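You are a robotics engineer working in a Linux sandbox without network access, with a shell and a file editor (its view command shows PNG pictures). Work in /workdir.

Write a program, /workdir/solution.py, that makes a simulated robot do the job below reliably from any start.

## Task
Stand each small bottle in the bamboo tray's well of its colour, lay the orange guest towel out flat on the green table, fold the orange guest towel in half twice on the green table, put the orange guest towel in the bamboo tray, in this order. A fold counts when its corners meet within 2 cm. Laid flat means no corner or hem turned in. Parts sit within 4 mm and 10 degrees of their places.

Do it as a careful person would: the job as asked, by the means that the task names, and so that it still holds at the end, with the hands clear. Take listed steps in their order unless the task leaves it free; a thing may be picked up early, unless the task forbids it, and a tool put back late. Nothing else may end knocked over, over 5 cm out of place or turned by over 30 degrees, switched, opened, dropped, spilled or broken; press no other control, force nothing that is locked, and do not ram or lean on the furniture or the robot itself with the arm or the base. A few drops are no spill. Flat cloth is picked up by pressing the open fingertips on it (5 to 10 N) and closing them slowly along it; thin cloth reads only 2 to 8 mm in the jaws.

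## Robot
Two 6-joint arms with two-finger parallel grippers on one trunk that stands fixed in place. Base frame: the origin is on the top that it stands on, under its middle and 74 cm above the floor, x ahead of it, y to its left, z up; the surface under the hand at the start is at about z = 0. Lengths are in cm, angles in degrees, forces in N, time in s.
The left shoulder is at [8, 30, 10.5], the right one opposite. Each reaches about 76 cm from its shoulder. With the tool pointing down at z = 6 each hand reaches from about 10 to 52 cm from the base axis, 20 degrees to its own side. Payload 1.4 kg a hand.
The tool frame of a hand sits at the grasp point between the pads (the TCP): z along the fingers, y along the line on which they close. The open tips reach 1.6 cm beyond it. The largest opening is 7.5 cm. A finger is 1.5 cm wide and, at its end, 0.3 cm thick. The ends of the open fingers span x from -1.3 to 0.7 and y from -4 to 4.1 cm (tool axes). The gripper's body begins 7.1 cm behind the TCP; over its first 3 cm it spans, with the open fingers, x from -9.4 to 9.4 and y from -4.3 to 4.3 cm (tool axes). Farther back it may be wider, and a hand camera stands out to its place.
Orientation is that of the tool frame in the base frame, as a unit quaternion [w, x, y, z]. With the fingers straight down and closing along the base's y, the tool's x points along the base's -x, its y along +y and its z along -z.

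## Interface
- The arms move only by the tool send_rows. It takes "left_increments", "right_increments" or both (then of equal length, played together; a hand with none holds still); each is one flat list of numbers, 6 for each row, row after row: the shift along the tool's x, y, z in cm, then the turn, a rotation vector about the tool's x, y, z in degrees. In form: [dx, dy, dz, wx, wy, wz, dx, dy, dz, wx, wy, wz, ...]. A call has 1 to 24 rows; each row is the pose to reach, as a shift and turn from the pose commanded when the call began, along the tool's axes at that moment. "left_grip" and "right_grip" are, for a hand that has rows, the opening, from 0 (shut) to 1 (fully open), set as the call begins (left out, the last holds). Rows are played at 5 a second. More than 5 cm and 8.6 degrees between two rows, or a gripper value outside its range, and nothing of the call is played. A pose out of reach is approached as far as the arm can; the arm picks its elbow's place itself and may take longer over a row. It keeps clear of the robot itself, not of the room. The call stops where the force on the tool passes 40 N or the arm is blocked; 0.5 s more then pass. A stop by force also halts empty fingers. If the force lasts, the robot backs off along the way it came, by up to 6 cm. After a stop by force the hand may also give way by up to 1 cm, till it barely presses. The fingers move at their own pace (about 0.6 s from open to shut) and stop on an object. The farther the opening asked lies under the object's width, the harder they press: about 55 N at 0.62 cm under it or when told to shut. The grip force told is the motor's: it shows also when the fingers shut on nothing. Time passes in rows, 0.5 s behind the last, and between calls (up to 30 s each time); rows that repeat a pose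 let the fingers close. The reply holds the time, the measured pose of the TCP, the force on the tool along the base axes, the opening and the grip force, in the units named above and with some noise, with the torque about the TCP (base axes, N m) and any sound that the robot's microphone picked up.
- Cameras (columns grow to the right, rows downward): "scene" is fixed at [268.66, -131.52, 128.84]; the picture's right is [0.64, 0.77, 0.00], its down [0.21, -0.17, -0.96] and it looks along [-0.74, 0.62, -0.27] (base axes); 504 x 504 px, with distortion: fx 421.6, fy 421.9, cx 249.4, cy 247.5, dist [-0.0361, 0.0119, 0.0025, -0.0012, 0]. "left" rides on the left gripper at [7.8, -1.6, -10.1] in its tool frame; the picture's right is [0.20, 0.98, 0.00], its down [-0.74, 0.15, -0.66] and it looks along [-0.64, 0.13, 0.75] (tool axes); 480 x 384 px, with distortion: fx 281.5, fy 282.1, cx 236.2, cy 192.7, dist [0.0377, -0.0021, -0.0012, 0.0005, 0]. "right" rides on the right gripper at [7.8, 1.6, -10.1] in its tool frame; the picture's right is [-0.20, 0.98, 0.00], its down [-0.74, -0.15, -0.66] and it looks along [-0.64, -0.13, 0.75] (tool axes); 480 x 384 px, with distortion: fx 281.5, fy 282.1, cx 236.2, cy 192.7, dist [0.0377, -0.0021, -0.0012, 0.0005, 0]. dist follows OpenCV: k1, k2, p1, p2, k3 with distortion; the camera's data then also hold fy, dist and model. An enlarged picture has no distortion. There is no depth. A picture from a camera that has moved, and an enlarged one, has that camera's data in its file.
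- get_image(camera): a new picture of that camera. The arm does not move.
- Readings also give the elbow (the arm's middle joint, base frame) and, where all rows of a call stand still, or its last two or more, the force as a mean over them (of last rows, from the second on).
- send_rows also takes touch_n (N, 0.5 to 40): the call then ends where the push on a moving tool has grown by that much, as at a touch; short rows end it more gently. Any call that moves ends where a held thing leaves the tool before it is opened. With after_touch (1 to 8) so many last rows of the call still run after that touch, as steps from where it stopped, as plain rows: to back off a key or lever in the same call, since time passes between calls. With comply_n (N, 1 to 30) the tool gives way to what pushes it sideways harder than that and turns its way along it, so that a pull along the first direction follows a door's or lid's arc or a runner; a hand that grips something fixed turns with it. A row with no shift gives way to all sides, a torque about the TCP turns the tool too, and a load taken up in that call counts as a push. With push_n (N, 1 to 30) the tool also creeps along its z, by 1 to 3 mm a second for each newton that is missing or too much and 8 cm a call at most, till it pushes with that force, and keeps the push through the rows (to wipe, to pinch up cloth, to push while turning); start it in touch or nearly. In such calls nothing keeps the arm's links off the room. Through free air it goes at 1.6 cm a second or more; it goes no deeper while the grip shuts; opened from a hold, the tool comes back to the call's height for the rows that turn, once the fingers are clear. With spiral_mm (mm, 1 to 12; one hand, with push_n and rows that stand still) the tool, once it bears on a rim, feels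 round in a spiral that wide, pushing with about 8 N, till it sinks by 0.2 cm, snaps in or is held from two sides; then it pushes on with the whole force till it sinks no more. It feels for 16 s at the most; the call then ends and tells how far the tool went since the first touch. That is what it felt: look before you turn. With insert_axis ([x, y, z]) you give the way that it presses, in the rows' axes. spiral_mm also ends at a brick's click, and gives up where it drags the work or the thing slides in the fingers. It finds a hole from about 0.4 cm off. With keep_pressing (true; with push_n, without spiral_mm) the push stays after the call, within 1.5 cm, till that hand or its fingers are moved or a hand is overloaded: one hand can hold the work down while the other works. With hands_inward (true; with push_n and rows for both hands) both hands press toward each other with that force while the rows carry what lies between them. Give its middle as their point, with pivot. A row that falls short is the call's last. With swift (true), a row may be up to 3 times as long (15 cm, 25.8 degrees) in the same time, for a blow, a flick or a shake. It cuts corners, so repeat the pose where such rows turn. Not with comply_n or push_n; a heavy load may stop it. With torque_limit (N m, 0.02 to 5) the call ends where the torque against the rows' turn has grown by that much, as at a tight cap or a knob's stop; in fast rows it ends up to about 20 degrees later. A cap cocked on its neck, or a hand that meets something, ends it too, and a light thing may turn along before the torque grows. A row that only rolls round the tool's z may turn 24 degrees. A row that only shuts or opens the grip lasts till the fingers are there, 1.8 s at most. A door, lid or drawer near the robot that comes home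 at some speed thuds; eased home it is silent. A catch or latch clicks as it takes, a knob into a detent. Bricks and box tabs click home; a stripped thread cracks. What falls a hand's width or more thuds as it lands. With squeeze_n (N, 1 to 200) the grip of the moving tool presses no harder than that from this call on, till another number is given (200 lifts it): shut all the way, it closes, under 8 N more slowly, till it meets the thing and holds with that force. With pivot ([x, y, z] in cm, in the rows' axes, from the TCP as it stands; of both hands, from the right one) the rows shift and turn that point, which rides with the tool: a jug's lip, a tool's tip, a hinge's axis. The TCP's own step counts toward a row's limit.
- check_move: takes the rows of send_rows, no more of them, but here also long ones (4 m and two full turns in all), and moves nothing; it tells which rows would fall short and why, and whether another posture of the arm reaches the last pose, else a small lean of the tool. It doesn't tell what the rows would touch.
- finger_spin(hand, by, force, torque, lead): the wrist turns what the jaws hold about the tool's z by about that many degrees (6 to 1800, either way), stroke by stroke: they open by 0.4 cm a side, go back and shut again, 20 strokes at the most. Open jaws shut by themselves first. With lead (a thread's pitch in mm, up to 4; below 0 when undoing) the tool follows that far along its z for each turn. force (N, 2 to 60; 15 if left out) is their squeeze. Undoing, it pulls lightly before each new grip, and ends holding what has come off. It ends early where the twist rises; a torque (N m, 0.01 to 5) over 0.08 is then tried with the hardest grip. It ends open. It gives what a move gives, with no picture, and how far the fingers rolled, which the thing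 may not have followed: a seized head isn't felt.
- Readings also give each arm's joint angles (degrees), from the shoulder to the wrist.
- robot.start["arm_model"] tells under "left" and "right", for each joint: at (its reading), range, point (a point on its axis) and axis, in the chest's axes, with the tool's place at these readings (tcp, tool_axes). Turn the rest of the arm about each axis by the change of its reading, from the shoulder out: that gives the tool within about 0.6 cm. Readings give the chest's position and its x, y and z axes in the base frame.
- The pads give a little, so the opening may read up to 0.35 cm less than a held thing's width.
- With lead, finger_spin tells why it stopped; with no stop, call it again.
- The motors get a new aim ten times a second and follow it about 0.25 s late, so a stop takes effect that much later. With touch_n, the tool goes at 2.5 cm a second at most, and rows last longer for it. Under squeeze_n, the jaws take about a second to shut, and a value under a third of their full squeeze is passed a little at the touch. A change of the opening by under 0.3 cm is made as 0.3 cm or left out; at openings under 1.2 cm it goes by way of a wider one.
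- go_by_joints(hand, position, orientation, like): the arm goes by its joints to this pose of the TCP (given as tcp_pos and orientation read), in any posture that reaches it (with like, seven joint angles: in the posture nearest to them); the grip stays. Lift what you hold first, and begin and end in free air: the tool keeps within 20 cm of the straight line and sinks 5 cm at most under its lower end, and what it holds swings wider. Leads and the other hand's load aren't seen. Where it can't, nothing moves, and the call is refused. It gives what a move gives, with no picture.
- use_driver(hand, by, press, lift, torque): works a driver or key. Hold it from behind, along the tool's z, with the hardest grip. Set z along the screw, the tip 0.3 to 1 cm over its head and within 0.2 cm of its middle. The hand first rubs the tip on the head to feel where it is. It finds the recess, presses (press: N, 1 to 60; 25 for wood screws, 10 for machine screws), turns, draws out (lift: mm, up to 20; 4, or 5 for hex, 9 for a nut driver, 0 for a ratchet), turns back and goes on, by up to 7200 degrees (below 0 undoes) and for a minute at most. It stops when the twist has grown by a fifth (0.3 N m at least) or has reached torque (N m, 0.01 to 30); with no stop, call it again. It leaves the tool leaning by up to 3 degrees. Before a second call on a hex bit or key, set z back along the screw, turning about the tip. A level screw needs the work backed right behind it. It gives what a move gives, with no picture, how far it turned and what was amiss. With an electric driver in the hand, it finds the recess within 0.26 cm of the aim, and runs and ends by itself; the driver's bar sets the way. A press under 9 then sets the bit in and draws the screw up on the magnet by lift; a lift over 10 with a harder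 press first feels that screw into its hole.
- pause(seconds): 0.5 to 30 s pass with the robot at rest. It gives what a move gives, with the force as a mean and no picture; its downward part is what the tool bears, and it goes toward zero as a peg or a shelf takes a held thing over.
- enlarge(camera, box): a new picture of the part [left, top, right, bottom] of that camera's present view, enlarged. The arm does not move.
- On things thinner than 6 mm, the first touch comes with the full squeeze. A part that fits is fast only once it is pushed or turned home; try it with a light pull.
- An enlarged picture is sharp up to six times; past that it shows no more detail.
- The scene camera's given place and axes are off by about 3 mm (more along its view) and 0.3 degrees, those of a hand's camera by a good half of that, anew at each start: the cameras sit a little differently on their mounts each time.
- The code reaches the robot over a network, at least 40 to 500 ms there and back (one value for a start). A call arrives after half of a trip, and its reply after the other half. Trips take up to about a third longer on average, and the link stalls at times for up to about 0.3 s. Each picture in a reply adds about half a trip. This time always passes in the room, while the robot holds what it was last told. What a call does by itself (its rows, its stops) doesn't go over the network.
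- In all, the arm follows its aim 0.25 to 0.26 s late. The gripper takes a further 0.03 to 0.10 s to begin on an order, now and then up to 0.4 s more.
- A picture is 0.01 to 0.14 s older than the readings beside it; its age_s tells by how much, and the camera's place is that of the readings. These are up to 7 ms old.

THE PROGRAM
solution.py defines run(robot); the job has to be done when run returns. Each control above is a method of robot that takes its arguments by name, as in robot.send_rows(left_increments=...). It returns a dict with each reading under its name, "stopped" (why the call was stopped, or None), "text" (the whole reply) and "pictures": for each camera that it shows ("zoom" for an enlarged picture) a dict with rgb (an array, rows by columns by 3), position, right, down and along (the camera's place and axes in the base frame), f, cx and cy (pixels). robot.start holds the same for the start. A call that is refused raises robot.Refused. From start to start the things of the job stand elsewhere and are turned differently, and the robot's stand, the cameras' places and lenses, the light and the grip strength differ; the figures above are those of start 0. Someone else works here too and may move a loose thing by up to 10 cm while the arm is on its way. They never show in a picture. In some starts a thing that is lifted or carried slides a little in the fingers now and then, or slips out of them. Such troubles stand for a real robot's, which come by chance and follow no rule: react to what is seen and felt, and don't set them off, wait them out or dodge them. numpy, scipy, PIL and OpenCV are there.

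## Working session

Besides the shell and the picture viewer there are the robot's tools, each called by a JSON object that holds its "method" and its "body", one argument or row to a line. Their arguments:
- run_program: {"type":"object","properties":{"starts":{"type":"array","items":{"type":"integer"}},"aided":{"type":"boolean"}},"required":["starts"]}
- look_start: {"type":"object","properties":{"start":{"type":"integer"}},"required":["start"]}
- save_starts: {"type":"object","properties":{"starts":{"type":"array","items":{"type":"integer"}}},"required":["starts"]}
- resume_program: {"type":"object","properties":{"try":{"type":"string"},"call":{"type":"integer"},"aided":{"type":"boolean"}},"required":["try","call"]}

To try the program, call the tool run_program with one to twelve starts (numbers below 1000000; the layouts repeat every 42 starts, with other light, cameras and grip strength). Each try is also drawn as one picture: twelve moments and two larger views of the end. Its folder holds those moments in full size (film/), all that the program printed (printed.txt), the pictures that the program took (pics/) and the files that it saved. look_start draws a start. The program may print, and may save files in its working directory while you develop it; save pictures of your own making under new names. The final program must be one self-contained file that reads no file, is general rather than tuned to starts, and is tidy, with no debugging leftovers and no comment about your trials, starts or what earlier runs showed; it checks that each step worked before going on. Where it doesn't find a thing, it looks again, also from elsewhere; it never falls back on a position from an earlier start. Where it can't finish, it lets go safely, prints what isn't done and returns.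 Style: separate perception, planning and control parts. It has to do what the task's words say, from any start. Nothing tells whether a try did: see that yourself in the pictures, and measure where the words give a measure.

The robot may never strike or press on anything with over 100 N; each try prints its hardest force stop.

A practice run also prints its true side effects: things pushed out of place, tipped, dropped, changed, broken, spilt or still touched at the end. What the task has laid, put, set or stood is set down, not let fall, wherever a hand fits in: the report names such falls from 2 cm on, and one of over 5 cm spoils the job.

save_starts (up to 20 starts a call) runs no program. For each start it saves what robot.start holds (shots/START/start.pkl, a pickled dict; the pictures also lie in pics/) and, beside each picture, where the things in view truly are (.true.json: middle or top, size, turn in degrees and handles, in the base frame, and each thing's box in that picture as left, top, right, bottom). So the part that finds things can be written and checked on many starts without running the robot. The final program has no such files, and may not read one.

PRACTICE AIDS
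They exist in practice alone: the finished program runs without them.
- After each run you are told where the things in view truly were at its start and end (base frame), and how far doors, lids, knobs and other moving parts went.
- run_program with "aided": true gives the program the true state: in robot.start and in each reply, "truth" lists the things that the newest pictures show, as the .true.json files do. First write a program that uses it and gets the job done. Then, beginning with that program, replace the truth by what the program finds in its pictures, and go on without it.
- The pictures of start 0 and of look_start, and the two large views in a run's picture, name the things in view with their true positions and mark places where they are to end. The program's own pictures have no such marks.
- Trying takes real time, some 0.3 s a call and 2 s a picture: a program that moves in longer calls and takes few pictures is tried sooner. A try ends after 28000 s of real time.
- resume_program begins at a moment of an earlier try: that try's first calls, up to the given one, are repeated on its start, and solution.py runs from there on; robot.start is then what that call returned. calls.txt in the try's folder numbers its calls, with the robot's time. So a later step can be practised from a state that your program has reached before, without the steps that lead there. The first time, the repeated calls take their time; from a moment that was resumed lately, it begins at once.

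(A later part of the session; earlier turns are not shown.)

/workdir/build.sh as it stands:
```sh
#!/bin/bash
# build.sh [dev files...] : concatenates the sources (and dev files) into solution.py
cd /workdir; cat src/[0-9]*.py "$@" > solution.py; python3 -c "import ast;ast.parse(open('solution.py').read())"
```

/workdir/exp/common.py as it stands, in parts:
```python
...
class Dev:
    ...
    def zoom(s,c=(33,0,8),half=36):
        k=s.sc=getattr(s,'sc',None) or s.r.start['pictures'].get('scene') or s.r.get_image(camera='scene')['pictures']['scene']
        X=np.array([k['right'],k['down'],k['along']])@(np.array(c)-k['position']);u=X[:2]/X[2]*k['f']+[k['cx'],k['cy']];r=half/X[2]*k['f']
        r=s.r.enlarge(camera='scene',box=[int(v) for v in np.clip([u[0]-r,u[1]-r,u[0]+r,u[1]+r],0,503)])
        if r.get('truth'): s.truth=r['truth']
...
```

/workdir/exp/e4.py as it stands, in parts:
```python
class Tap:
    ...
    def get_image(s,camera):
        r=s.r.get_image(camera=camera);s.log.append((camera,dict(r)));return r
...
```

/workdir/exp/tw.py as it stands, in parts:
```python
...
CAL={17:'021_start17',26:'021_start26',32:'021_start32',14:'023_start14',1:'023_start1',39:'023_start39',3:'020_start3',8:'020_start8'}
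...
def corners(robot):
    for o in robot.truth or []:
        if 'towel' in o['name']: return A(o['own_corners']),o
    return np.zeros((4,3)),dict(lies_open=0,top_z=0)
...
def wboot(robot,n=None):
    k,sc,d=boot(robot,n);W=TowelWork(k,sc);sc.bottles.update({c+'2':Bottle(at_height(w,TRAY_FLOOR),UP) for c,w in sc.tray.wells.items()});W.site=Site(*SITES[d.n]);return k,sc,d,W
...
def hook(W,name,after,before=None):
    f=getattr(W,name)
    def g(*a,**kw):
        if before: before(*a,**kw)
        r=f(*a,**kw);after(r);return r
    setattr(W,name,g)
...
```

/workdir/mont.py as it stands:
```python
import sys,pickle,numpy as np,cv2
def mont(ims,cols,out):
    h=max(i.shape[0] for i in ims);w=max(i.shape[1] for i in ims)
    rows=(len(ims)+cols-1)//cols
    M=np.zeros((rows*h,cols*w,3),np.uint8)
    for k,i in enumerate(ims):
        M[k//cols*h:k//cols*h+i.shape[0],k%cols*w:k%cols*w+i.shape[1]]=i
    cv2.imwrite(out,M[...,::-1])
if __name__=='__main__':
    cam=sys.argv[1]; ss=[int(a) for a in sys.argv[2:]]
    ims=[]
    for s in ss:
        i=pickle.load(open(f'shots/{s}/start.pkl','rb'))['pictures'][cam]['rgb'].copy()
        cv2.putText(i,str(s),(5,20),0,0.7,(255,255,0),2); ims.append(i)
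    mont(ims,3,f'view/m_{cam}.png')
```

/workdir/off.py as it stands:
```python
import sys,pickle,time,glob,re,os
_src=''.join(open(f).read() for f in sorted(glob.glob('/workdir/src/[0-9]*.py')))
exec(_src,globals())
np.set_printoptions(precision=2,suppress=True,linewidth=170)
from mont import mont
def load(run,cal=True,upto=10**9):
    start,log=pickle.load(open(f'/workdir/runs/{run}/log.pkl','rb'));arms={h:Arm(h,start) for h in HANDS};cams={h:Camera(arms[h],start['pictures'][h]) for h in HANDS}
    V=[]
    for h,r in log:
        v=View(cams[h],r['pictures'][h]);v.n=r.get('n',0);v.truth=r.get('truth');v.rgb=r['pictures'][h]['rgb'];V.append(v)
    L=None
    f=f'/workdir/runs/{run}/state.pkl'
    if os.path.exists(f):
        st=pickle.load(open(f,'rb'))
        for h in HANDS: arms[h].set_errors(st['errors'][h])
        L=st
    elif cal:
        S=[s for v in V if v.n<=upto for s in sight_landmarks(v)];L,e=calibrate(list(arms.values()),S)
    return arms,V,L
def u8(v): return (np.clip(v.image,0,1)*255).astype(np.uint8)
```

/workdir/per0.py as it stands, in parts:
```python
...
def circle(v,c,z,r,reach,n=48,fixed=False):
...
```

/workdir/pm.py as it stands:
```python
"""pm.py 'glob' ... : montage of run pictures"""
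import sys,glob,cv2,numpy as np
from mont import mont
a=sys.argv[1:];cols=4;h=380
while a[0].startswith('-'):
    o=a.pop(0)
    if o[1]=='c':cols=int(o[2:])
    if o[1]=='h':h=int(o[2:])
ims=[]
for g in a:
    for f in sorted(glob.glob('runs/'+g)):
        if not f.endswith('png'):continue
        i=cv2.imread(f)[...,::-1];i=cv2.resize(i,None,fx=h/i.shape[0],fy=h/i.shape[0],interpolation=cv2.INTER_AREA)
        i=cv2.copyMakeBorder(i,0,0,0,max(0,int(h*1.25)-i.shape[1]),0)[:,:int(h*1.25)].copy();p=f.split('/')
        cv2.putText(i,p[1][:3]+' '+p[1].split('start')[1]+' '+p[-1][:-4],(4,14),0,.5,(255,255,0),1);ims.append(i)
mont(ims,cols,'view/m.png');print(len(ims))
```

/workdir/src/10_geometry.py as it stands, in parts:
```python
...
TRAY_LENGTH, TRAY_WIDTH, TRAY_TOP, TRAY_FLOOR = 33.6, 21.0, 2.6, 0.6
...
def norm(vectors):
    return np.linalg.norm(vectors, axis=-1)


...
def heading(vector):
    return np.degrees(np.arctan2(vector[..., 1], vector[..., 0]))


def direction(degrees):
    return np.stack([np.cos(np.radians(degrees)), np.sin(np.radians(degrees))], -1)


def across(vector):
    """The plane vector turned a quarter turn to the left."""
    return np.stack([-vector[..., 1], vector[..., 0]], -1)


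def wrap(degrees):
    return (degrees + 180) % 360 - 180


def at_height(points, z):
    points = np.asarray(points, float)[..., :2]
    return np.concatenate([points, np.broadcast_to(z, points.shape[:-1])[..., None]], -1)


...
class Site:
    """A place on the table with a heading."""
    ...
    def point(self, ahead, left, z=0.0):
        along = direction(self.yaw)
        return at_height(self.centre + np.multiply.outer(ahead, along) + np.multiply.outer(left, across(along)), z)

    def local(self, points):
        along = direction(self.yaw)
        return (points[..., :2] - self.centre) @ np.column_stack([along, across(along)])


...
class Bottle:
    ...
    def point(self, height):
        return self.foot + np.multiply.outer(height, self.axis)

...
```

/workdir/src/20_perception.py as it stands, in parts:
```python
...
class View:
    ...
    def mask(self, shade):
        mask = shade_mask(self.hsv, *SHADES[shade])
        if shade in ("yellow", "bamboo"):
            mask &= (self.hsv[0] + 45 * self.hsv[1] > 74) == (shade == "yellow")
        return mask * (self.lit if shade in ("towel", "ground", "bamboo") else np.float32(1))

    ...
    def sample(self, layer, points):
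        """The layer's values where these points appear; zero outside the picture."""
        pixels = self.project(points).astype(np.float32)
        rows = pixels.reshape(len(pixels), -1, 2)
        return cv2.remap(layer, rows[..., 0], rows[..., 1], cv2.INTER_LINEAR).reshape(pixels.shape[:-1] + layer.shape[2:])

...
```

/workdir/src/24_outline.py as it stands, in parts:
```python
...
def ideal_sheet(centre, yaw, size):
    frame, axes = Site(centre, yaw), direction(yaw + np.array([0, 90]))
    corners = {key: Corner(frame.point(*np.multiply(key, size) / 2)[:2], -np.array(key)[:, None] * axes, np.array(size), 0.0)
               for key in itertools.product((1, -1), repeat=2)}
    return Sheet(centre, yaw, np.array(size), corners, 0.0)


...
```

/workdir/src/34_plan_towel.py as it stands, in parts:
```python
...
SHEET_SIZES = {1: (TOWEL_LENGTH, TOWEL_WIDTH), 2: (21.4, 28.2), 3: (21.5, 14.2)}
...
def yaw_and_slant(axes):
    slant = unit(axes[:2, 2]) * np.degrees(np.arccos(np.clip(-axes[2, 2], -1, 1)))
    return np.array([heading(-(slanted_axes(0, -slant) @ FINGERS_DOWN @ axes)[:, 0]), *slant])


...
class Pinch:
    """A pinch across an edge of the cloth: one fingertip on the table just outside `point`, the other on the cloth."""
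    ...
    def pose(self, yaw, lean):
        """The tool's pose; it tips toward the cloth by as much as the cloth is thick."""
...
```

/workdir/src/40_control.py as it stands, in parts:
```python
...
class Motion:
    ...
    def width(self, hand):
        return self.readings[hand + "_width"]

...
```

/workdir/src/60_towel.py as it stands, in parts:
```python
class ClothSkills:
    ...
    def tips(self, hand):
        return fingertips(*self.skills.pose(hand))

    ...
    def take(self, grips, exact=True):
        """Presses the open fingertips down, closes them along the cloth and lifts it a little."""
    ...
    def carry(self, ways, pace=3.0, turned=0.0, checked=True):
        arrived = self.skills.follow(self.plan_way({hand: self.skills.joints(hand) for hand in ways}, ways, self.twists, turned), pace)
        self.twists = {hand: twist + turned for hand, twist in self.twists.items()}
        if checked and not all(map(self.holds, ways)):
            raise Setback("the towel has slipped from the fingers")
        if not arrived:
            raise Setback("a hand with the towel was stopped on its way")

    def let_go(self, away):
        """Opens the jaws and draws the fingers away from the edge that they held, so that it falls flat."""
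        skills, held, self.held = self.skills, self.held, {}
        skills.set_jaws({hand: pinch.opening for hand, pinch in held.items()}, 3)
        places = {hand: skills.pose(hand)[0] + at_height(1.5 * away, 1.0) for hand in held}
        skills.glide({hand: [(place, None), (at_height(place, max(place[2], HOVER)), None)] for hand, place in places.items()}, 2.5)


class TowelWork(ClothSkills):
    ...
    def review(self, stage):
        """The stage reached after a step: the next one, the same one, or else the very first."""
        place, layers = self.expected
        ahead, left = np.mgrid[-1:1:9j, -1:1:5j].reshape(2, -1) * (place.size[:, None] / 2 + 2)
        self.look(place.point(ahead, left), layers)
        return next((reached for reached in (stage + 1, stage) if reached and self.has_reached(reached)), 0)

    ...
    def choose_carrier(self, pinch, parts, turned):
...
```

{"method": "resume_program", "body": {
  "try": "045_start1",
  "call": 138,
  "aided": true
}}

```text
start 1: the program ran to its end; ended at 462 s after 127 calls; force stops 0; side effects: none; picture: runs/047_start1/film.png
truly, at the start (base frame, cm): bamboo tray middle [37.5, 28.3, 1.3], turned 102.0 degrees; small hand cream bottle middle [42.3, -31.2, 4.3], turned 75.0 degrees; small bath foam bottle middle [49.6, -39.6, 4.3], turned 75.0 degrees; small shower gel bottle middle [48.3, -32.8, 4.3], turned 75.0 degrees; small sun lotion bottle middle [37.7, -36.3, 4.3], turned 75.0 degrees; small pillow mist bottle middle [43.7, -38.0, 4.3], turned 75.0 degrees; orange guest towel middle [40.5, -7.4, 2.0], its own corners [[37.7, -16.3, 0.3], [45.3, -4.3, 0.3], [49.2, 0.9, 2.8], [32.4, -15.0, 0.3]], 27% lying open; green table top [28.0, -5.0, 0.0], turned 90.0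 degrees; bamboo tray top [40.2, 28.8, 0.6], turned 102.0 degrees; small grey tray middle [44.5, -35.0, 0.7], turned 75.0 degrees
truly, at the end (base frame, cm): bamboo tray middle [37.5, 28.3, 1.3], turned 102.0 degrees; small hand cream bottle middle [42.3, -31.2, 4.3], turned 75.0 degrees; small bath foam bottle middle [49.6, -39.6, 4.3], turned 75.0 degrees; small shower gel bottle middle [48.3, -32.8, 4.3], turned 75.0 degrees; small sun lotion bottle middle [37.7, -36.3, 4.3], turned 75.0 degrees; small pillow mist bottle middle [43.7, -38.0, 4.3], turned 75.0 degrees; orange guest towel middle [41.0, 28.2, 2.1], its own corners [[45.4, 26.7, 0.9], [48.1, 26.1, 0.8], [51.9, 23.5, 1.9], [52.1, 25.7, 3.3]], 25% lying open; green table top [28.0, -5.0, 0.0], turned 90.0 degrees; bamboo tray top [40.2, 28.8, 0.6], turned 102.0 degrees; small grey tray middle [44.5, -35.0, 0.7], turned 75.0 degrees
 n13 t260 S0>1 1.0 sz [44.  26.8] rag 0.9
  fold side 1 pull 16.9 near r    pre   14 C (21.9 -13.9 0.3) (-21.0 -13.7 1.2) (-21.0 12.8 0.3) (22.4 13.5 1.2) | (-9.5 43.7 16.8) (-1.0 -36.9 17.5)
   pinch [-21.9  11.4] [-22.2 -11.9] [-96.   1. -24.] [84.  2. -8.]
[ 0.5 -0.3][0. 0.]w 0.26 0.24    taken 25 C (21.4 -13.6 0.3) (-20.5 -13.5 3.6) (-20.0 12.0 3.1) (20.9 13.8 1.2) | (-20.0 11.2 3.0) (-20.6 -12.3 2.8)
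   carry 29 C (4.5 -15.0 0.3) (-5.7 -14.4 11.3) (-5.0 11.9 11.1) (4.1 12.3 1.2) | (-4.9 11.7 10.6) (-5.3 -13.1 10.7)
[-17.7   0.3][-17.6  -0.2]   carry 33 C (4.6 -15.0 0.3) (2.3 -16.1 2.3) (2.7 10.3 2.1) (4.3 12.2 1.2) | (2.7 10.3 1.5) (2.2 -14.8 1.4)
   open  36 C (4.5 -14.7 0.3) (4.2 -15.4 0.9) (4.3 11.7 1.8) (4.3 12.3 1.2) | (3.7 11.4 11.3) (3.1 -16.0 11.3)
 n50 t339 S1>2 0.52 sz [21.4 27.6] rag 0.8 yaw -5 C [[11.2, -13.5, 0.3], [10.9, -14.2, 0.9], [11.4, 13.5, 1.2], [11.3, 12.9, 1.8]] d 0.8
  fold side 1 pull 0.0 near r    pre   52 C (11.2 -13.5 0.3) (10.9 -14.2 0.9) (11.3 12.9 1.8) (11.4 13.5 1.2) | (5.0 -35.5 17.4) (-1.9 45.2 16.8)
   pinch [-9.2 13.8] [ 9.3 13.8] [176.  11.  -9.] [ -6. -13.  -7.]
[ 0.  -0.2][ 0.4 -0.1]w 0.55 0.44    taken 69 C (11.1 -13.4 0.3) (10.8 -13.9 0.9) (11.3 10.9 4.2) (11.0 11.1 3.7) | (-8.6 10.4 2.6) (8.7 10.7 2.6)
   carry 78 C (11.1 -13.4 0.3) (10.8 -13.9 0.9) (10.5 -5.1 10.4) (10.3 -5.1 9.8) | (-9.1 -5.3 8.5) (9.0 -5.3 8.4)
[0.8 0. ][-0.6  0.1]   carry 82 C (11.3 -13.7 0.3) (10.9 -14.2 0.8) (10.4 -10.4 5.0) (10.2 -10.3 4.4) | (-9.2 -10.5 2.9) (9.0 -10.6 2.8)
   open  85 C (11.8 -13.3 0.3) (11.4 -13.9 0.7) (11.5 -14.6 1.4) (12.2 -12.3 1.8) | (-10.8 -12.2 11.4) (12.0 -13.2 11.8)
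 n97 t417 S2>3 0.28 sz [21.9 14.4] rag 1.4 yaw -2 C [[0.0, 0.0, 0.3], [-0.5, -0.6, 0.7], [-0.3, -1.3, 1.4], [0.5, 0.9, 1.8]] d 2.4
   pre   99 C (11.3 -6.2 0.3) (10.9 -6.9 0.7) (11.0 -7.6 1.4) (11.8 -5.3 1.8) | (0.3 52.6 16.6)
   pinch [0.2 7.2] [ -2.  -1. -16.]
[0. 0.]w 0.86    taken 110 C (11.1 -6.1 0.3) (10.7 -6.7 0.7) (10.8 -7.4 1.4) (11.6 -5.0 1.8) | (-0.4 3.5 3.1)
   carry 113 C (16.7 35.9 2.5) (19.5 35.0 2.8) (23.2 33.9 3.2) (24.0 34.5 6.6) | (15.7 29.2 16.2)
   carry 115 C (18.0 40.2 0.9) (20.8 39.7 0.8) (24.6 37.2 2.1) (24.7 39.4 3.4) | (11.9 45.1 2.7)
   open  118 C (18.1 40.2 0.9) (20.8 39.7 0.8) (24.7 37.3 1.9) (24.8 39.5 3.3) | (11.6 46.9 11.5)
 n126 t462 S3>4 0.25 sz [20.9 14.4] rag 2.8 yaw 14 C [[0.0, 0.0, 0.8], [-2.5, 1.2, 0.9], [3.1, -3.4, 1.9], [3.8, -1.3, 3.3]] d 7.2
DONE
```

{"method": "resume_program", "body": {
  "try": "045_start8",
  "call": 127,
  "aided": true
}}

```text
start 8: the program ran to its end; ended at 412 s after 50 calls; force stops 0; side effects: none; picture: runs/048_start8/film.png
truly, at the start (base frame, cm): bamboo tray middle [33.5, 27.9, 1.3], turned 91.0 degrees; small hand cream bottle middle [39.2, -31.8, 4.3], turned 106.0 degrees; small bath foam bottle middle [49.9, -35.2, 4.3], turned 106.0 degrees; small shower gel bottle middle [45.2, -30.1, 4.3], turned 106.0 degrees; small sun lotion bottle middle [38.0, -38.6, 4.3], turned 106.0 degrees; small pillow mist bottle middle [43.9, -36.9, 4.3], turned 106.0 degrees; orange guest towel middle [40.5, -7.4, 2.0], its own corners [[37.7, -16.3, 0.3], [45.3, -4.3, 0.3], [49.2, 0.9, 2.8], [32.4, -15.0, 0.3]], 27% lying open; green table top [28.0, -5.0, 0.0], turned 90.0 degrees; bamboo tray top [36.2, 27.9, 0.6], turned 91.0 degrees; small grey tray middle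 [43.1, -33.9, 0.7], turned 106.0 degrees
truly, at the end (base frame, cm): bamboo tray middle [33.5, 27.9, 1.3], turned 91.0 degrees; small hand cream bottle middle [39.2, -31.8, 4.3], turned 106.0 degrees; small bath foam bottle middle [49.9, -35.2, 4.3], turned 106.0 degrees; small shower gel bottle middle [45.2, -30.1, 4.3], turned 106.0 degrees; small sun lotion bottle middle [38.0, -38.6, 4.3], turned 106.0 degrees; small pillow mist bottle middle [43.9, -36.9, 4.3], turned 106.0 degrees; orange guest towel middle [27.2, -0.3, 0.6], its own corners [[37.7, -13.8, 0.3], [38.5, -12.6, 1.2], [36.6, 14.0, 1.4], [37.0, 13.5, 1.0]], 51% lying open; green table top [28.0, -5.0, 0.0], turned 90.0 degrees; bamboo tray top [36.2, 27.9, 0.6], turned 91.0 degrees; small grey tray middle [43.1, -33.9, 0.7], turned 106.0 degrees
 n13 t309 S0>1 1.0 sz [43.4 27.7] rag 0.6
  fold side -1 pull 20.3 near l    pre   14 C (22.1 -14.1 0.4) (-21.4 -13.7 1.2) (-21.2 13.2 0.4) (21.6 13.4 1.4) | (-6.0 40.6 16.7) (-10.7 -39.2 17.0)
   pinch [-21.6  12.4] [-21.8 -12.4] [-87.   4.  -8.] [94.  3.  8.]
[ 0.2 -0.3][0.1 0.3]w 0.27 0.27    taken 24 C (20.2 -14.8 0.4) (-20.3 -12.6 4.2) (-20.0 12.2 2.8) (20.5 12.6 1.4) | (-20.0 12.5 2.7) (-20.2 -12.4 2.8)
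   carry 27 C (0.0 -13.7 0.4) (-9.0 -11.5 12.7) (-9.2 13.0 11.0) (1.0 13.6 1.4) | (-9.2 13.5 10.8) (-8.8 -11.6 11.0)
[-20.   -0.9][-21.2  -1.6]   carry 31 C (0.4 -13.6 0.3) (-1.5 -11.6 3.3) (-0.6 13.4 1.8) (1.3 13.5 1.5) | (-0.5 13.8 1.5) (-1.6 -11.7 1.4)
   open  34 C (0.4 -13.7 0.3) (1.3 -12.6 1.2) (1.1 14.1 1.4) (1.4 13.6 1.0) | (1.0 13.9 11.3) (-0.2 -12.1 11.4)
 n46 t400 S1>2 0.51 sz [21.4 28.2] rag 0.6 yaw 4 C [[9.6, -14.5, 0.3], [10.5, -13.4, 1.2], [10.9, 12.8, 1.0], [10.5, 13.3, 1.4]] d 1.4
  fold side -1 pull 0.0 near l    pre   48 C (9.6 -14.5 0.3) (10.5 -13.4 1.2) (10.5 13.3 1.4) (10.9 12.8 1.0) | (3.8 40.1 17.0) (-1.7 -39.9 16.8)
   pinch [ -9.2 -14.4] [  9.1 -13.8] [-177.   11.    9.] [ 2. 31. 10.]
FAILED 50 Setback('no clear way for the arm') ['run:2386', 'quarter:2166', 'g:2341', 'fold:2133', 'g:2341', 'take:1918', 'approach:1906', 'travel:1450', 'plan_travel:917']
```

```bash
cd /workdir; ls -ld --time-style=full-iso runs/047* runs/048*; ls -l --time-style=full-iso runs/04[78]*/solution.py
```

```text
drwxr-xr-x 4 agent agent 4096 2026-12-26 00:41:21.138805087 +0000 runs/047_start1
drwxr-xr-x 4 agent agent 4096 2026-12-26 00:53:22.106772709 +0000 runs/048_start8
-rw-r--r-- 1 agent agent 121527 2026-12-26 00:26:50.003652096 +0000 runs/047_start1/solution.py
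-rw-r--r-- 1 agent agent 121527 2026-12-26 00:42:15.951487484 +0000 runs/048_start8/solution.py
```

```bash
cd /workdir; python3 pm.py -c5 -h330 '047_start1/pics/*zoom.png'
```

```text
18
```

View /workdir/view/m.png

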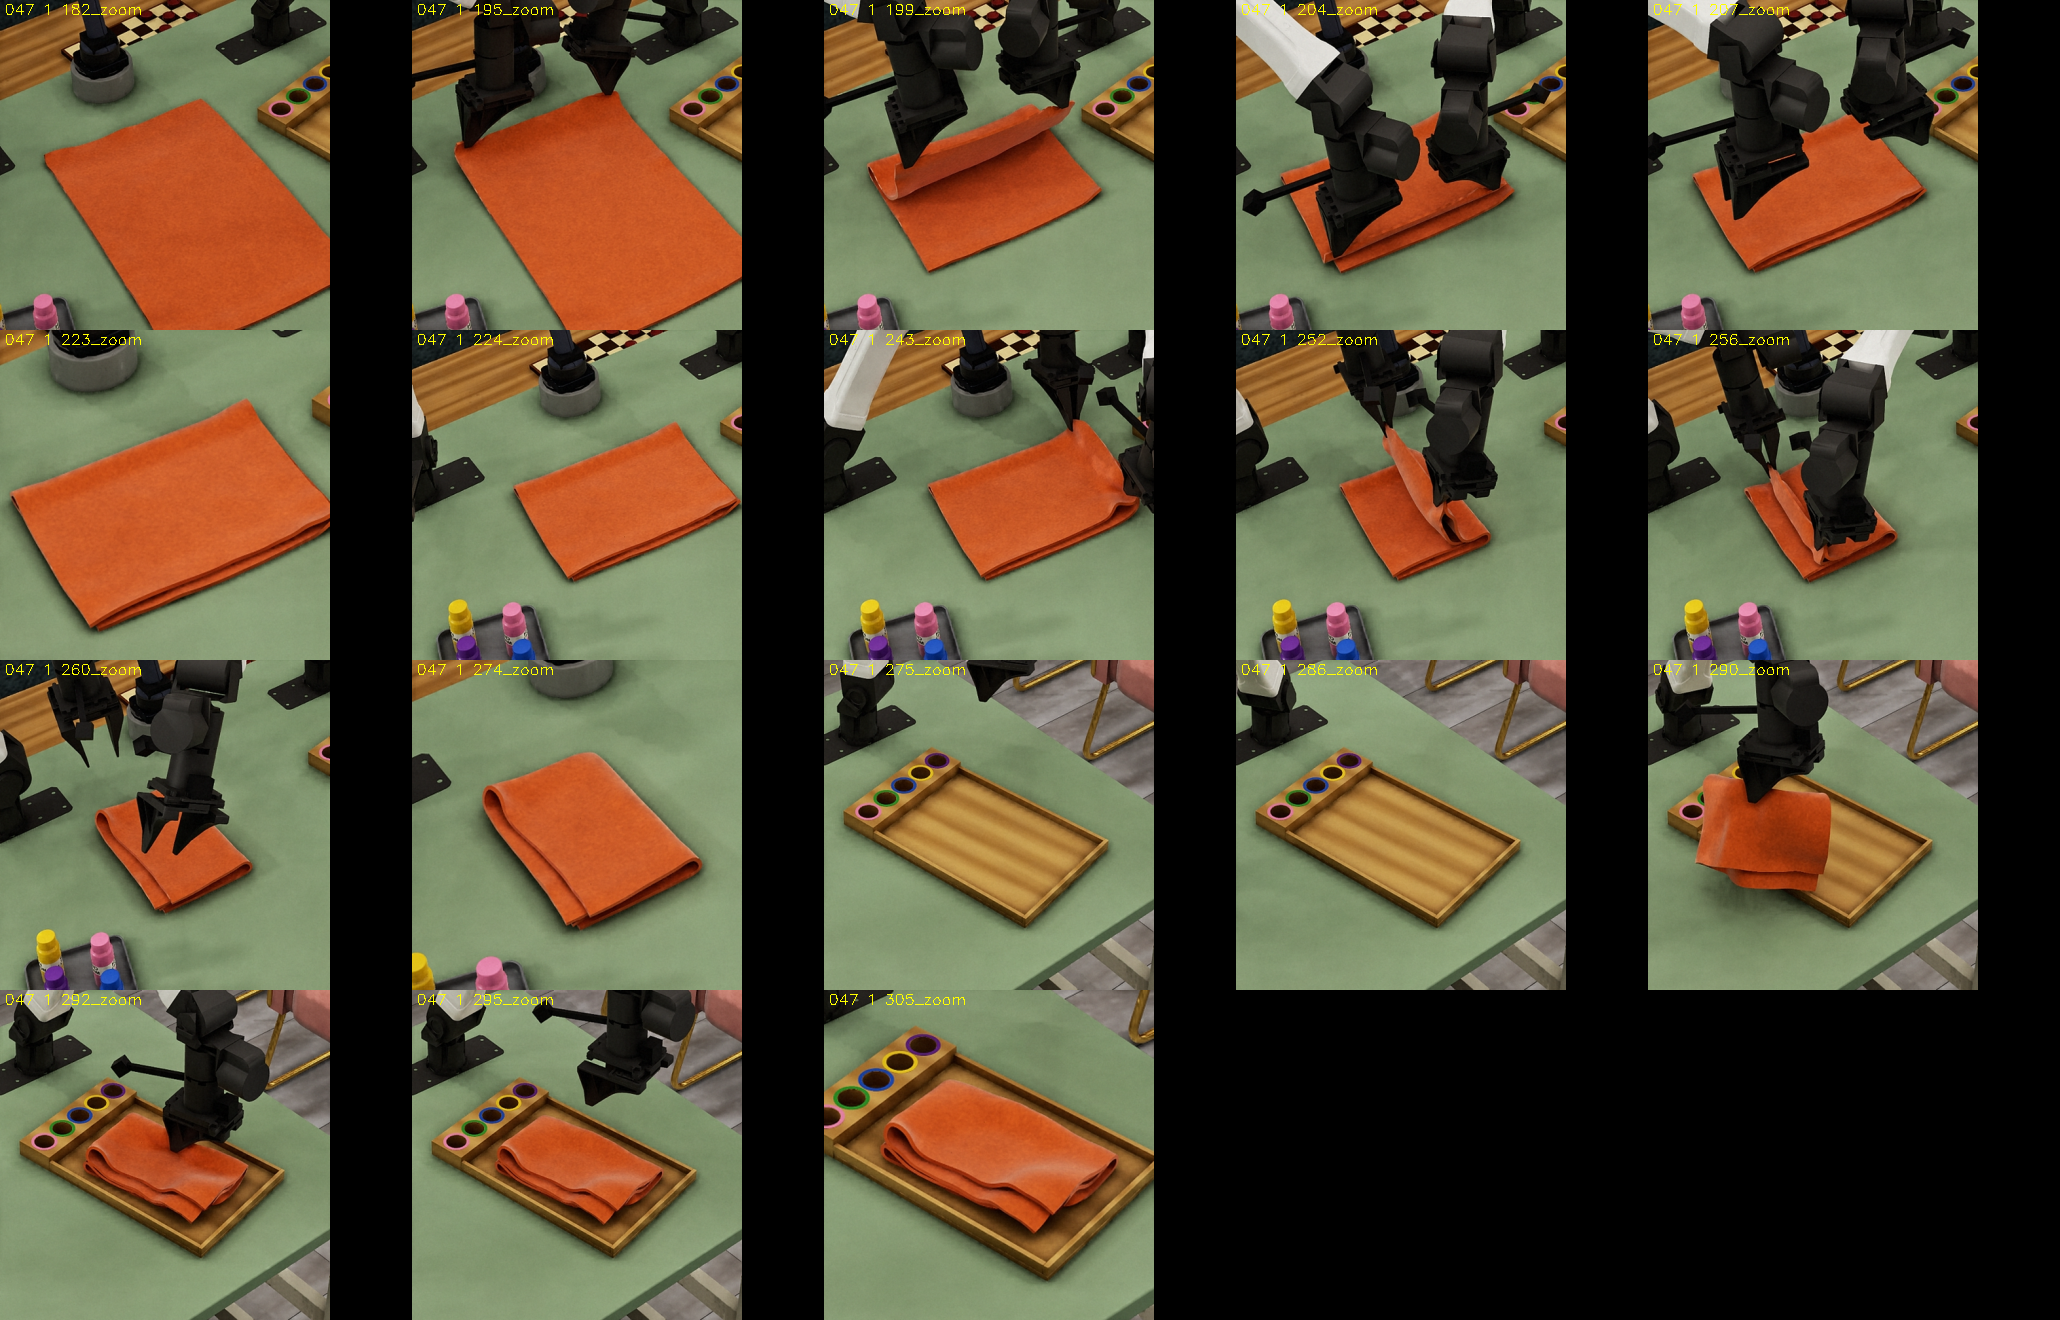

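```bash
cd /workdir
cat > t36.py <<'E'
from off import *
A=np.array
ims=[]
def tc(v):
    for o in v.truth or []:
        if 'towel' in o['name']: return A(o['own_corners'])
for run,a,b in eval(sys.argv[1]):
    arms,V,L=load(run)
    for v in [v for v in V if a<v.n<=b][:3]:
        C=tc(v);c=C.mean(0)
        g=at_height(np.stack(np.meshgrid(c[0]+np.arange(5,-5,-.05),c[1]+np.arange(18,-18,-.05),indexing='ij'),-1),C[:,2].max()*.0+1.0)
        im=v.sample(v.image,g);m=v.sample(v.mask('towel'),g)>.5;r=im[...,0]
        ref=np.median(r[m]) if m.any() else 1;e=np.clip((r/ref-.6)/.6,0,1);im=np.where(m[...,None],e[...,None]*[1,.8,.6],im)
        im=np.ascontiguousarray((np.clip(im,0,1)*255).astype(np.uint8))
        for p in C: cv2.circle(im,(int((c[1]+18-p[1])*20),int((c[0]+5-p[0])*20)),2,(0,0,255),-1)
        cv2.putText(im,f'{run} {v.n} cam {(v.pose[0]-c).round()}',(5,15),0,.5,(255,255,0),1);ims.append(im)
mont(ims,3,'view/m.png')
E
python3 t36.py "[('047_start1',36,50),('047_start1',85,97),('048_start8',34,46),('045_start3',232,245),('045_start14',268,280),('045_start26',265,275),('045_start8',143,152)]"; python3 - <<'E'
import pickle,numpy as np
print([np.round(pickle.load(open(f'/workdir/shots/{n}/start.pkl','rb'))['pictures']['scene']['position']).astype(int).tolist() for n in range(42)])
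E
```

```text
[[269, -132, 129], [142, -67, 121], [180, -88, 110], [287, 120, 117], [-79, -102, 109], [351, 90, 146], [321, 400, 131], [63, -98, 118], [140, -63, 138], [-83, -89, 150], [292, -33, 136], [302, 184, 109], [-55, -177, 139], [145, -68, 108], [229, 6, 122], [177, -191, 125], [296, 278, 129], [73, -85, 138], [210, -66, 110], [46, -105, 100], [-9, 0, 63], [299, 195, 127], [103, -76, 150], [256, 359, 113], [131, -65, 144], [259, 360, 121], [69, -101, 114], [-99, -118, 151], [292, -105, 112], [141, -40, 122], [94, -83, 135], [64, -132, 128], [147, -80, 95], [115, -82, 134], [289, 51, 130], [319, 142, 145], [98, -102, 99], [270, 85, 122], [-10, 0, 63], [129, -41, 144], [-99, -98, 101], [294, 318, 95]]
```

View /workdir/view/m.png

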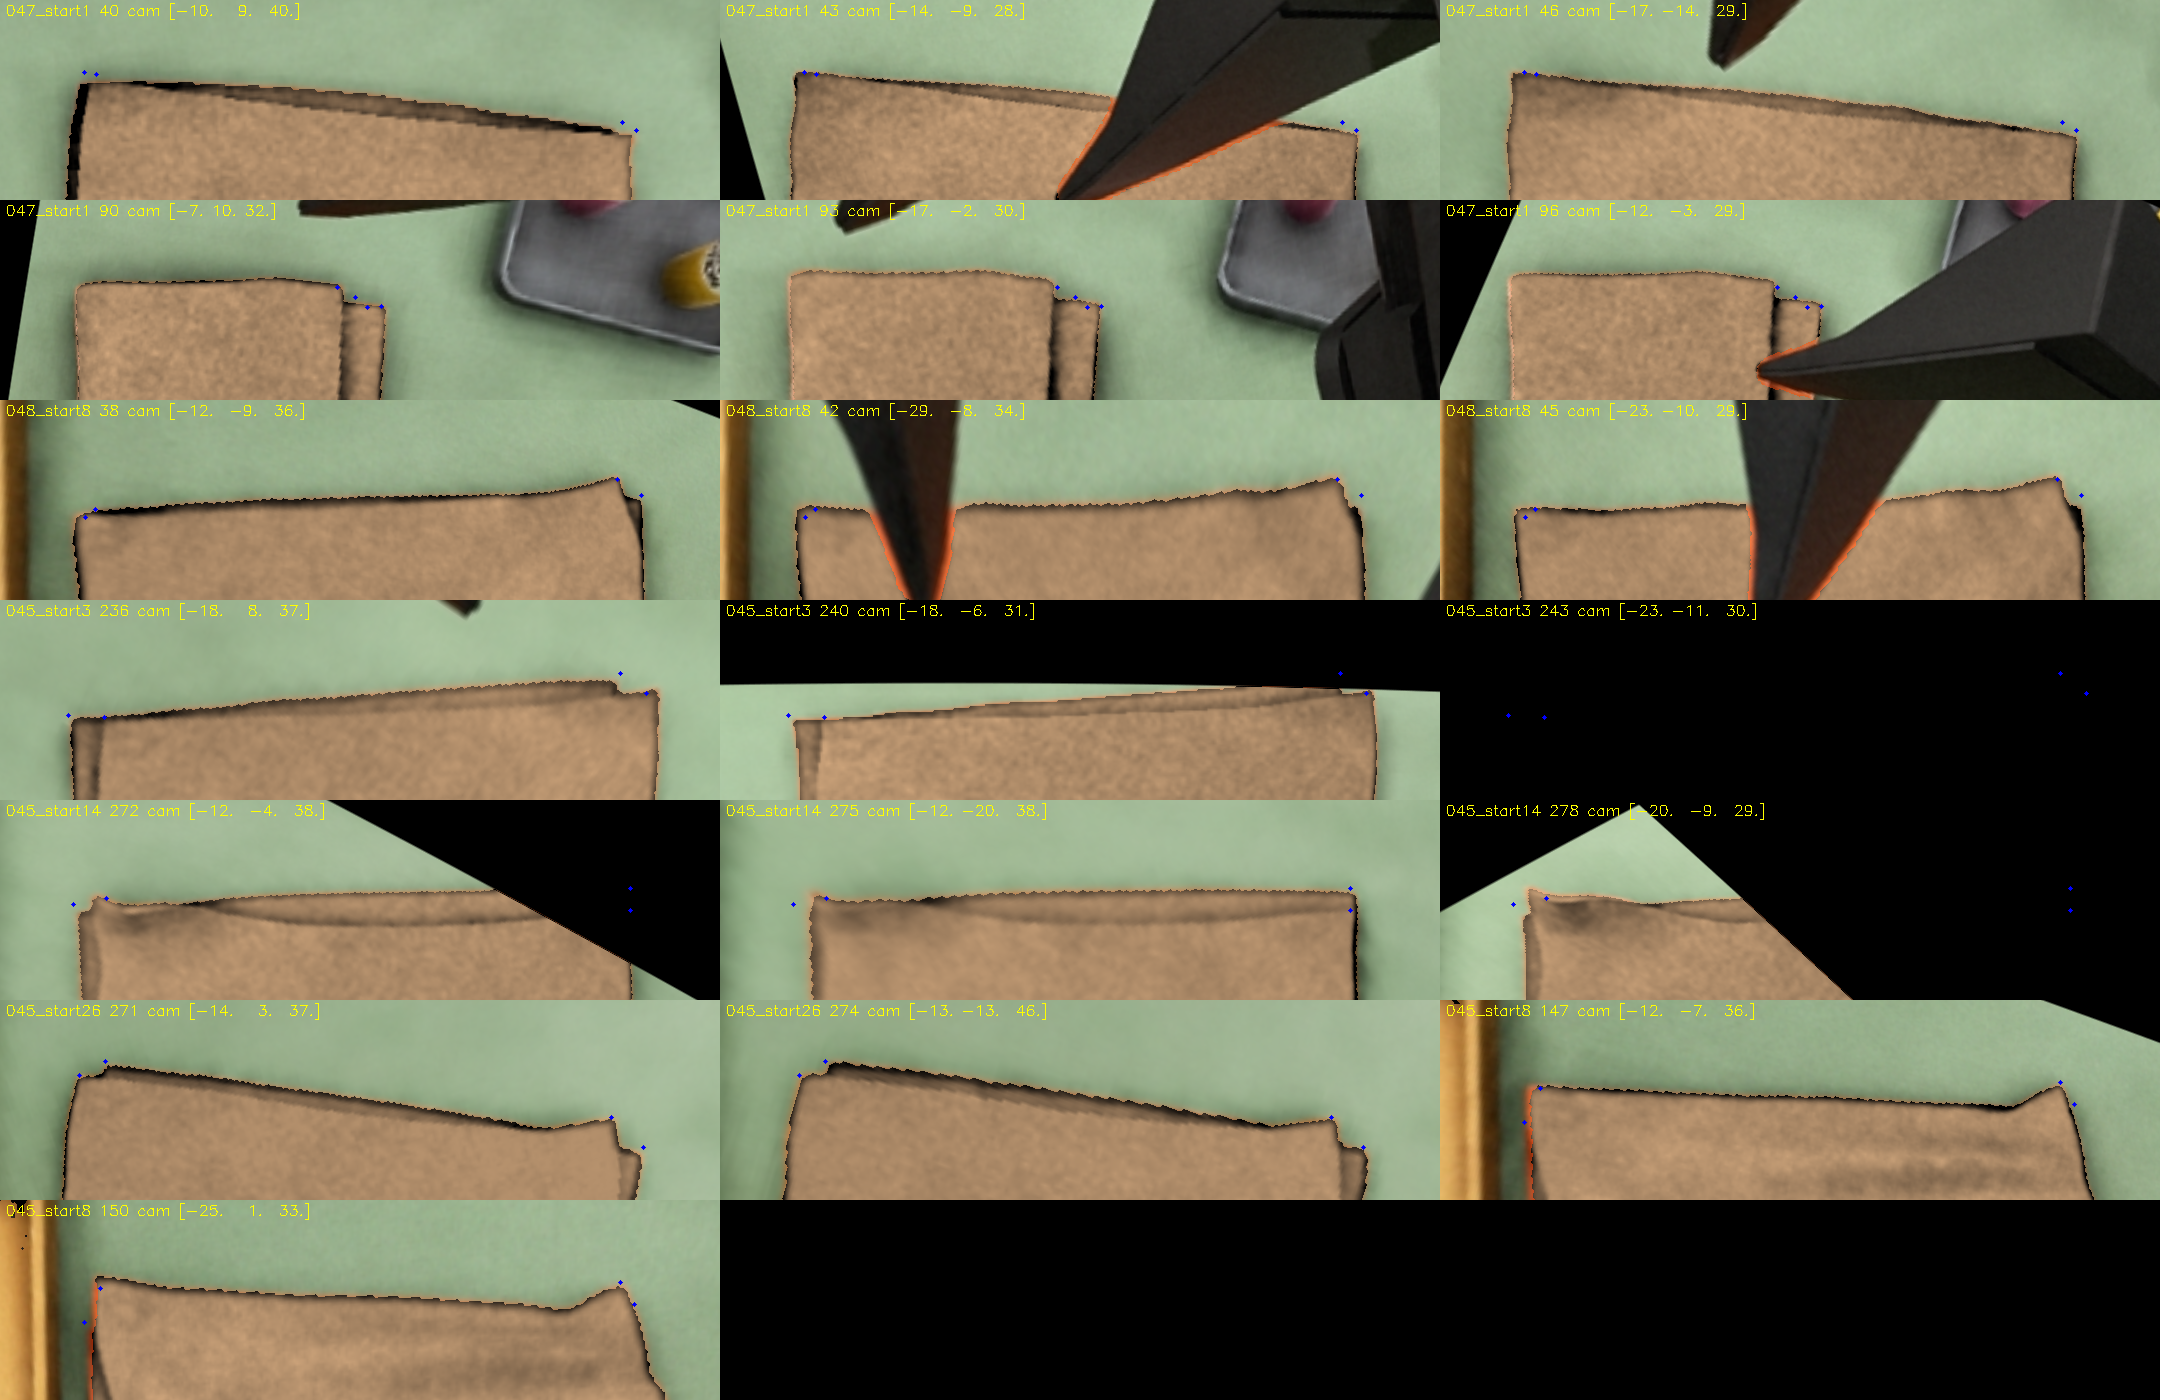

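```bash
cd /workdir; cat >> exp/tw.py <<'E'

def which(robot):
    k=robot.get_image(camera='scene')['pictures']['scene']
    for n in CAL:
        st=pickle.load(open(f'/workdir/shots/{n}/start.pkl','rb'))
        if norm(A(st['pictures']['scene']['position'])-k['position'])<0.01: return n
def snapper(robot,W,d,S):
    def snap(tag,hands=None):
        hands=list(W.held) if hands is None else hands
        C,_=corners(robot);c=np.mean([W.tips(h) for h in hands],0) if hands else C.mean(0)
        d.zoom(c=at_height(c,max(c[2]-8,3)),half=22);C,o=corners(robot)
        f=lambda P:' '.join('(%.1f %.1f %.1f)'%(*S.local(p),p[2]) for p in P)
        print(f'   {tag} {robot.n} C',f(C),'|',f([W.tips(h) for h in hands]),'d %.1f'%norm(C[:,None,:2]-C[:,:2]).max(),o['lies_open'],flush=True)
    return snap
E
cat > exp/e23.py <<'E'
def stow2(W,snap,off=0.0):
    sheet,tray=W.sheet(),W.scene.tray;k=W.skills
    along=direction(sheet.yaw);bed=Site(tray.bed,heading(tray.along))
    pinch=Pinch((sheet.corners[1,1].tip+sheet.corners[1,-1].tip)/2-W.side*off*across(along),-along,4)
    drop=21.5-pinch.flap;y=-W.side*off
    parts=([at_height(pinch.point-along*8,14),at_height(pinch.point-along*16,drop+4),at_height(pinch.point-along*14,drop+12),bed.point(-10,y,drop+12)],
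           [bed.point(-10,y,drop+3)],[bed.point(-10+.24*drop,y,.94*drop+.6),bed.point(-10+.41*drop,y,.83*drop+.6),bed.point(4,y,6),bed.point(11.3-pinch.flap,y,TRAY_FLOOR+2)])
    turned=wrap(bed.yaw-sheet.yaw)
    hand,grips=W.choose_carrier(pinch,parts,turned);print(hand,yaw_and_slant(k.arms[hand].pose(grips[hand][1])[1]))
    snap('pre');W.take(grips);snap('taken')
    W.carry({hand:parts[0]},2,turned);W.carry({hand:parts[1]},1.5);snap('hang');W.carry({hand:parts[2]},1.5);snap('down');W.let_go(tray.along);snap('open',[hand])
@guarded
def run(robot):
    k,sc,d,W=wboot(robot,1);hook(W,'shut',lambda r:print('w',*(k.width(h) for h in W.held),end=' '))
    W.site=Site(A([36,-2.5]),0);W.side=1
    W.expected=ideal_sheet(A([28,-11.]),-2,SHEET_SIZES[3]),4
    print(W.review(2));S=W.sheet();print(S.centre,S.size)
    stow2(W,snapper(robot,W,d,S))
E
./build.sh exp/common.py exp/tw.py exp/e23.py
```

```text
(no output)
```

{"method": "resume_program", "body": {
  "try": "047_start1",
  "call": 235,
  "aided": true
}}

```text
start 1: the program ran to its end; ended at 487 s after 40 calls; force stops 0; side effects: none; picture: runs/049_start1/film.png
truly, at the start (base frame, cm): bamboo tray middle [37.5, 28.3, 1.3], turned 102.0 degrees; small hand cream bottle middle [42.3, -31.2, 4.3], turned 75.0 degrees; small bath foam bottle middle [49.6, -39.6, 4.3], turned 75.0 degrees; small shower gel bottle middle [48.3, -32.8, 4.3], turned 75.0 degrees; small sun lotion bottle middle [37.7, -36.3, 4.3], turned 75.0 degrees; small pillow mist bottle middle [43.7, -38.0, 4.3], turned 75.0 degrees; orange guest towel middle [40.5, -7.4, 2.0], its own corners [[37.7, -16.3, 0.3], [45.3, -4.3, 0.3], [49.2, 0.9, 2.8], [32.4, -15.0, 0.3]], 27% lying open; green table top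 [28.0, -5.0, 0.0], turned 90.0 degrees; bamboo tray top [40.2, 28.8, 0.6], turned 102.0 degrees; small grey tray middle [44.5, -35.0, 0.7], turned 75.0 degrees
truly, at the end (base frame, cm): bamboo tray middle [37.5, 28.3, 1.3], turned 102.0 degrees; small hand cream bottle middle [42.3, -31.2, 4.3], turned 75.0 degrees; small bath foam bottle middle [49.6, -39.6, 4.3], turned 75.0 degrees; small shower gel bottle middle [48.3, -32.8, 4.3], turned 75.0 degrees; small sun lotion bottle middle [37.7, -36.3, 4.3], turned 75.0 degrees; small pillow mist bottle middle [43.7, -38.0, 4.3], turned 75.0 degrees; orange guest towel middle [39.9, 30.7, 2.2], its own corners [[47.6, 25.1, 0.9], [49.7, 24.5, 0.9], [50.3, 23.7, 1.3], [51.2, 25.4, 1.4]], 27% lying open; green table top [28.0, -5.0, 0.0], turned 90.0 degrees; bamboo tray top [40.2, 28.8, 0.6], turned 102.0 degrees; small grey tray middle [44.5, -35.0, 0.7], turned 75.0 degrees
3
[ 25.89 -12.57] [21.93 14.1 ]
left [-88.42 -15.6  -27.71]
   pre 20 C (11.1 -6.4 0.3) (10.6 -7.0 0.7) (10.7 -7.7 1.4) (11.5 -5.5 1.8) |  d 2.4 0.28
w 1.17    taken 31 C (11.4 -5.1 0.3) (10.9 -5.7 1.9) (11.1 -6.5 3.1) (10.5 -4.6 5.9) | (7.7 0.3 3.3) d 2.0 0.26
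   hang 35 C (9.6 37.6 18.6) (9.3 36.0 20.7) (7.0 32.8 21.1) (5.5 34.0 24.1) | (3.2 39.5 21.0) d 5.5 0.09
   down 37 C (20.5 39.0 0.9) (22.6 38.5 0.9) (23.3 37.6 1.3) (23.4 38.9 3.8) | (19.7 44.0 2.8) d 3.1 0.23
   open 40 C (20.1 38.5 0.9) (22.3 38.0 0.9) (22.9 37.2 1.3) (23.7 39.0 1.4) | (21.7 44.3 11.4) d 3.6 0.27
```

```bash
cd /workdir; python3 pm.py -c5 -h380 '049_start1/pics/*zoom.png'
```

```text
5
```

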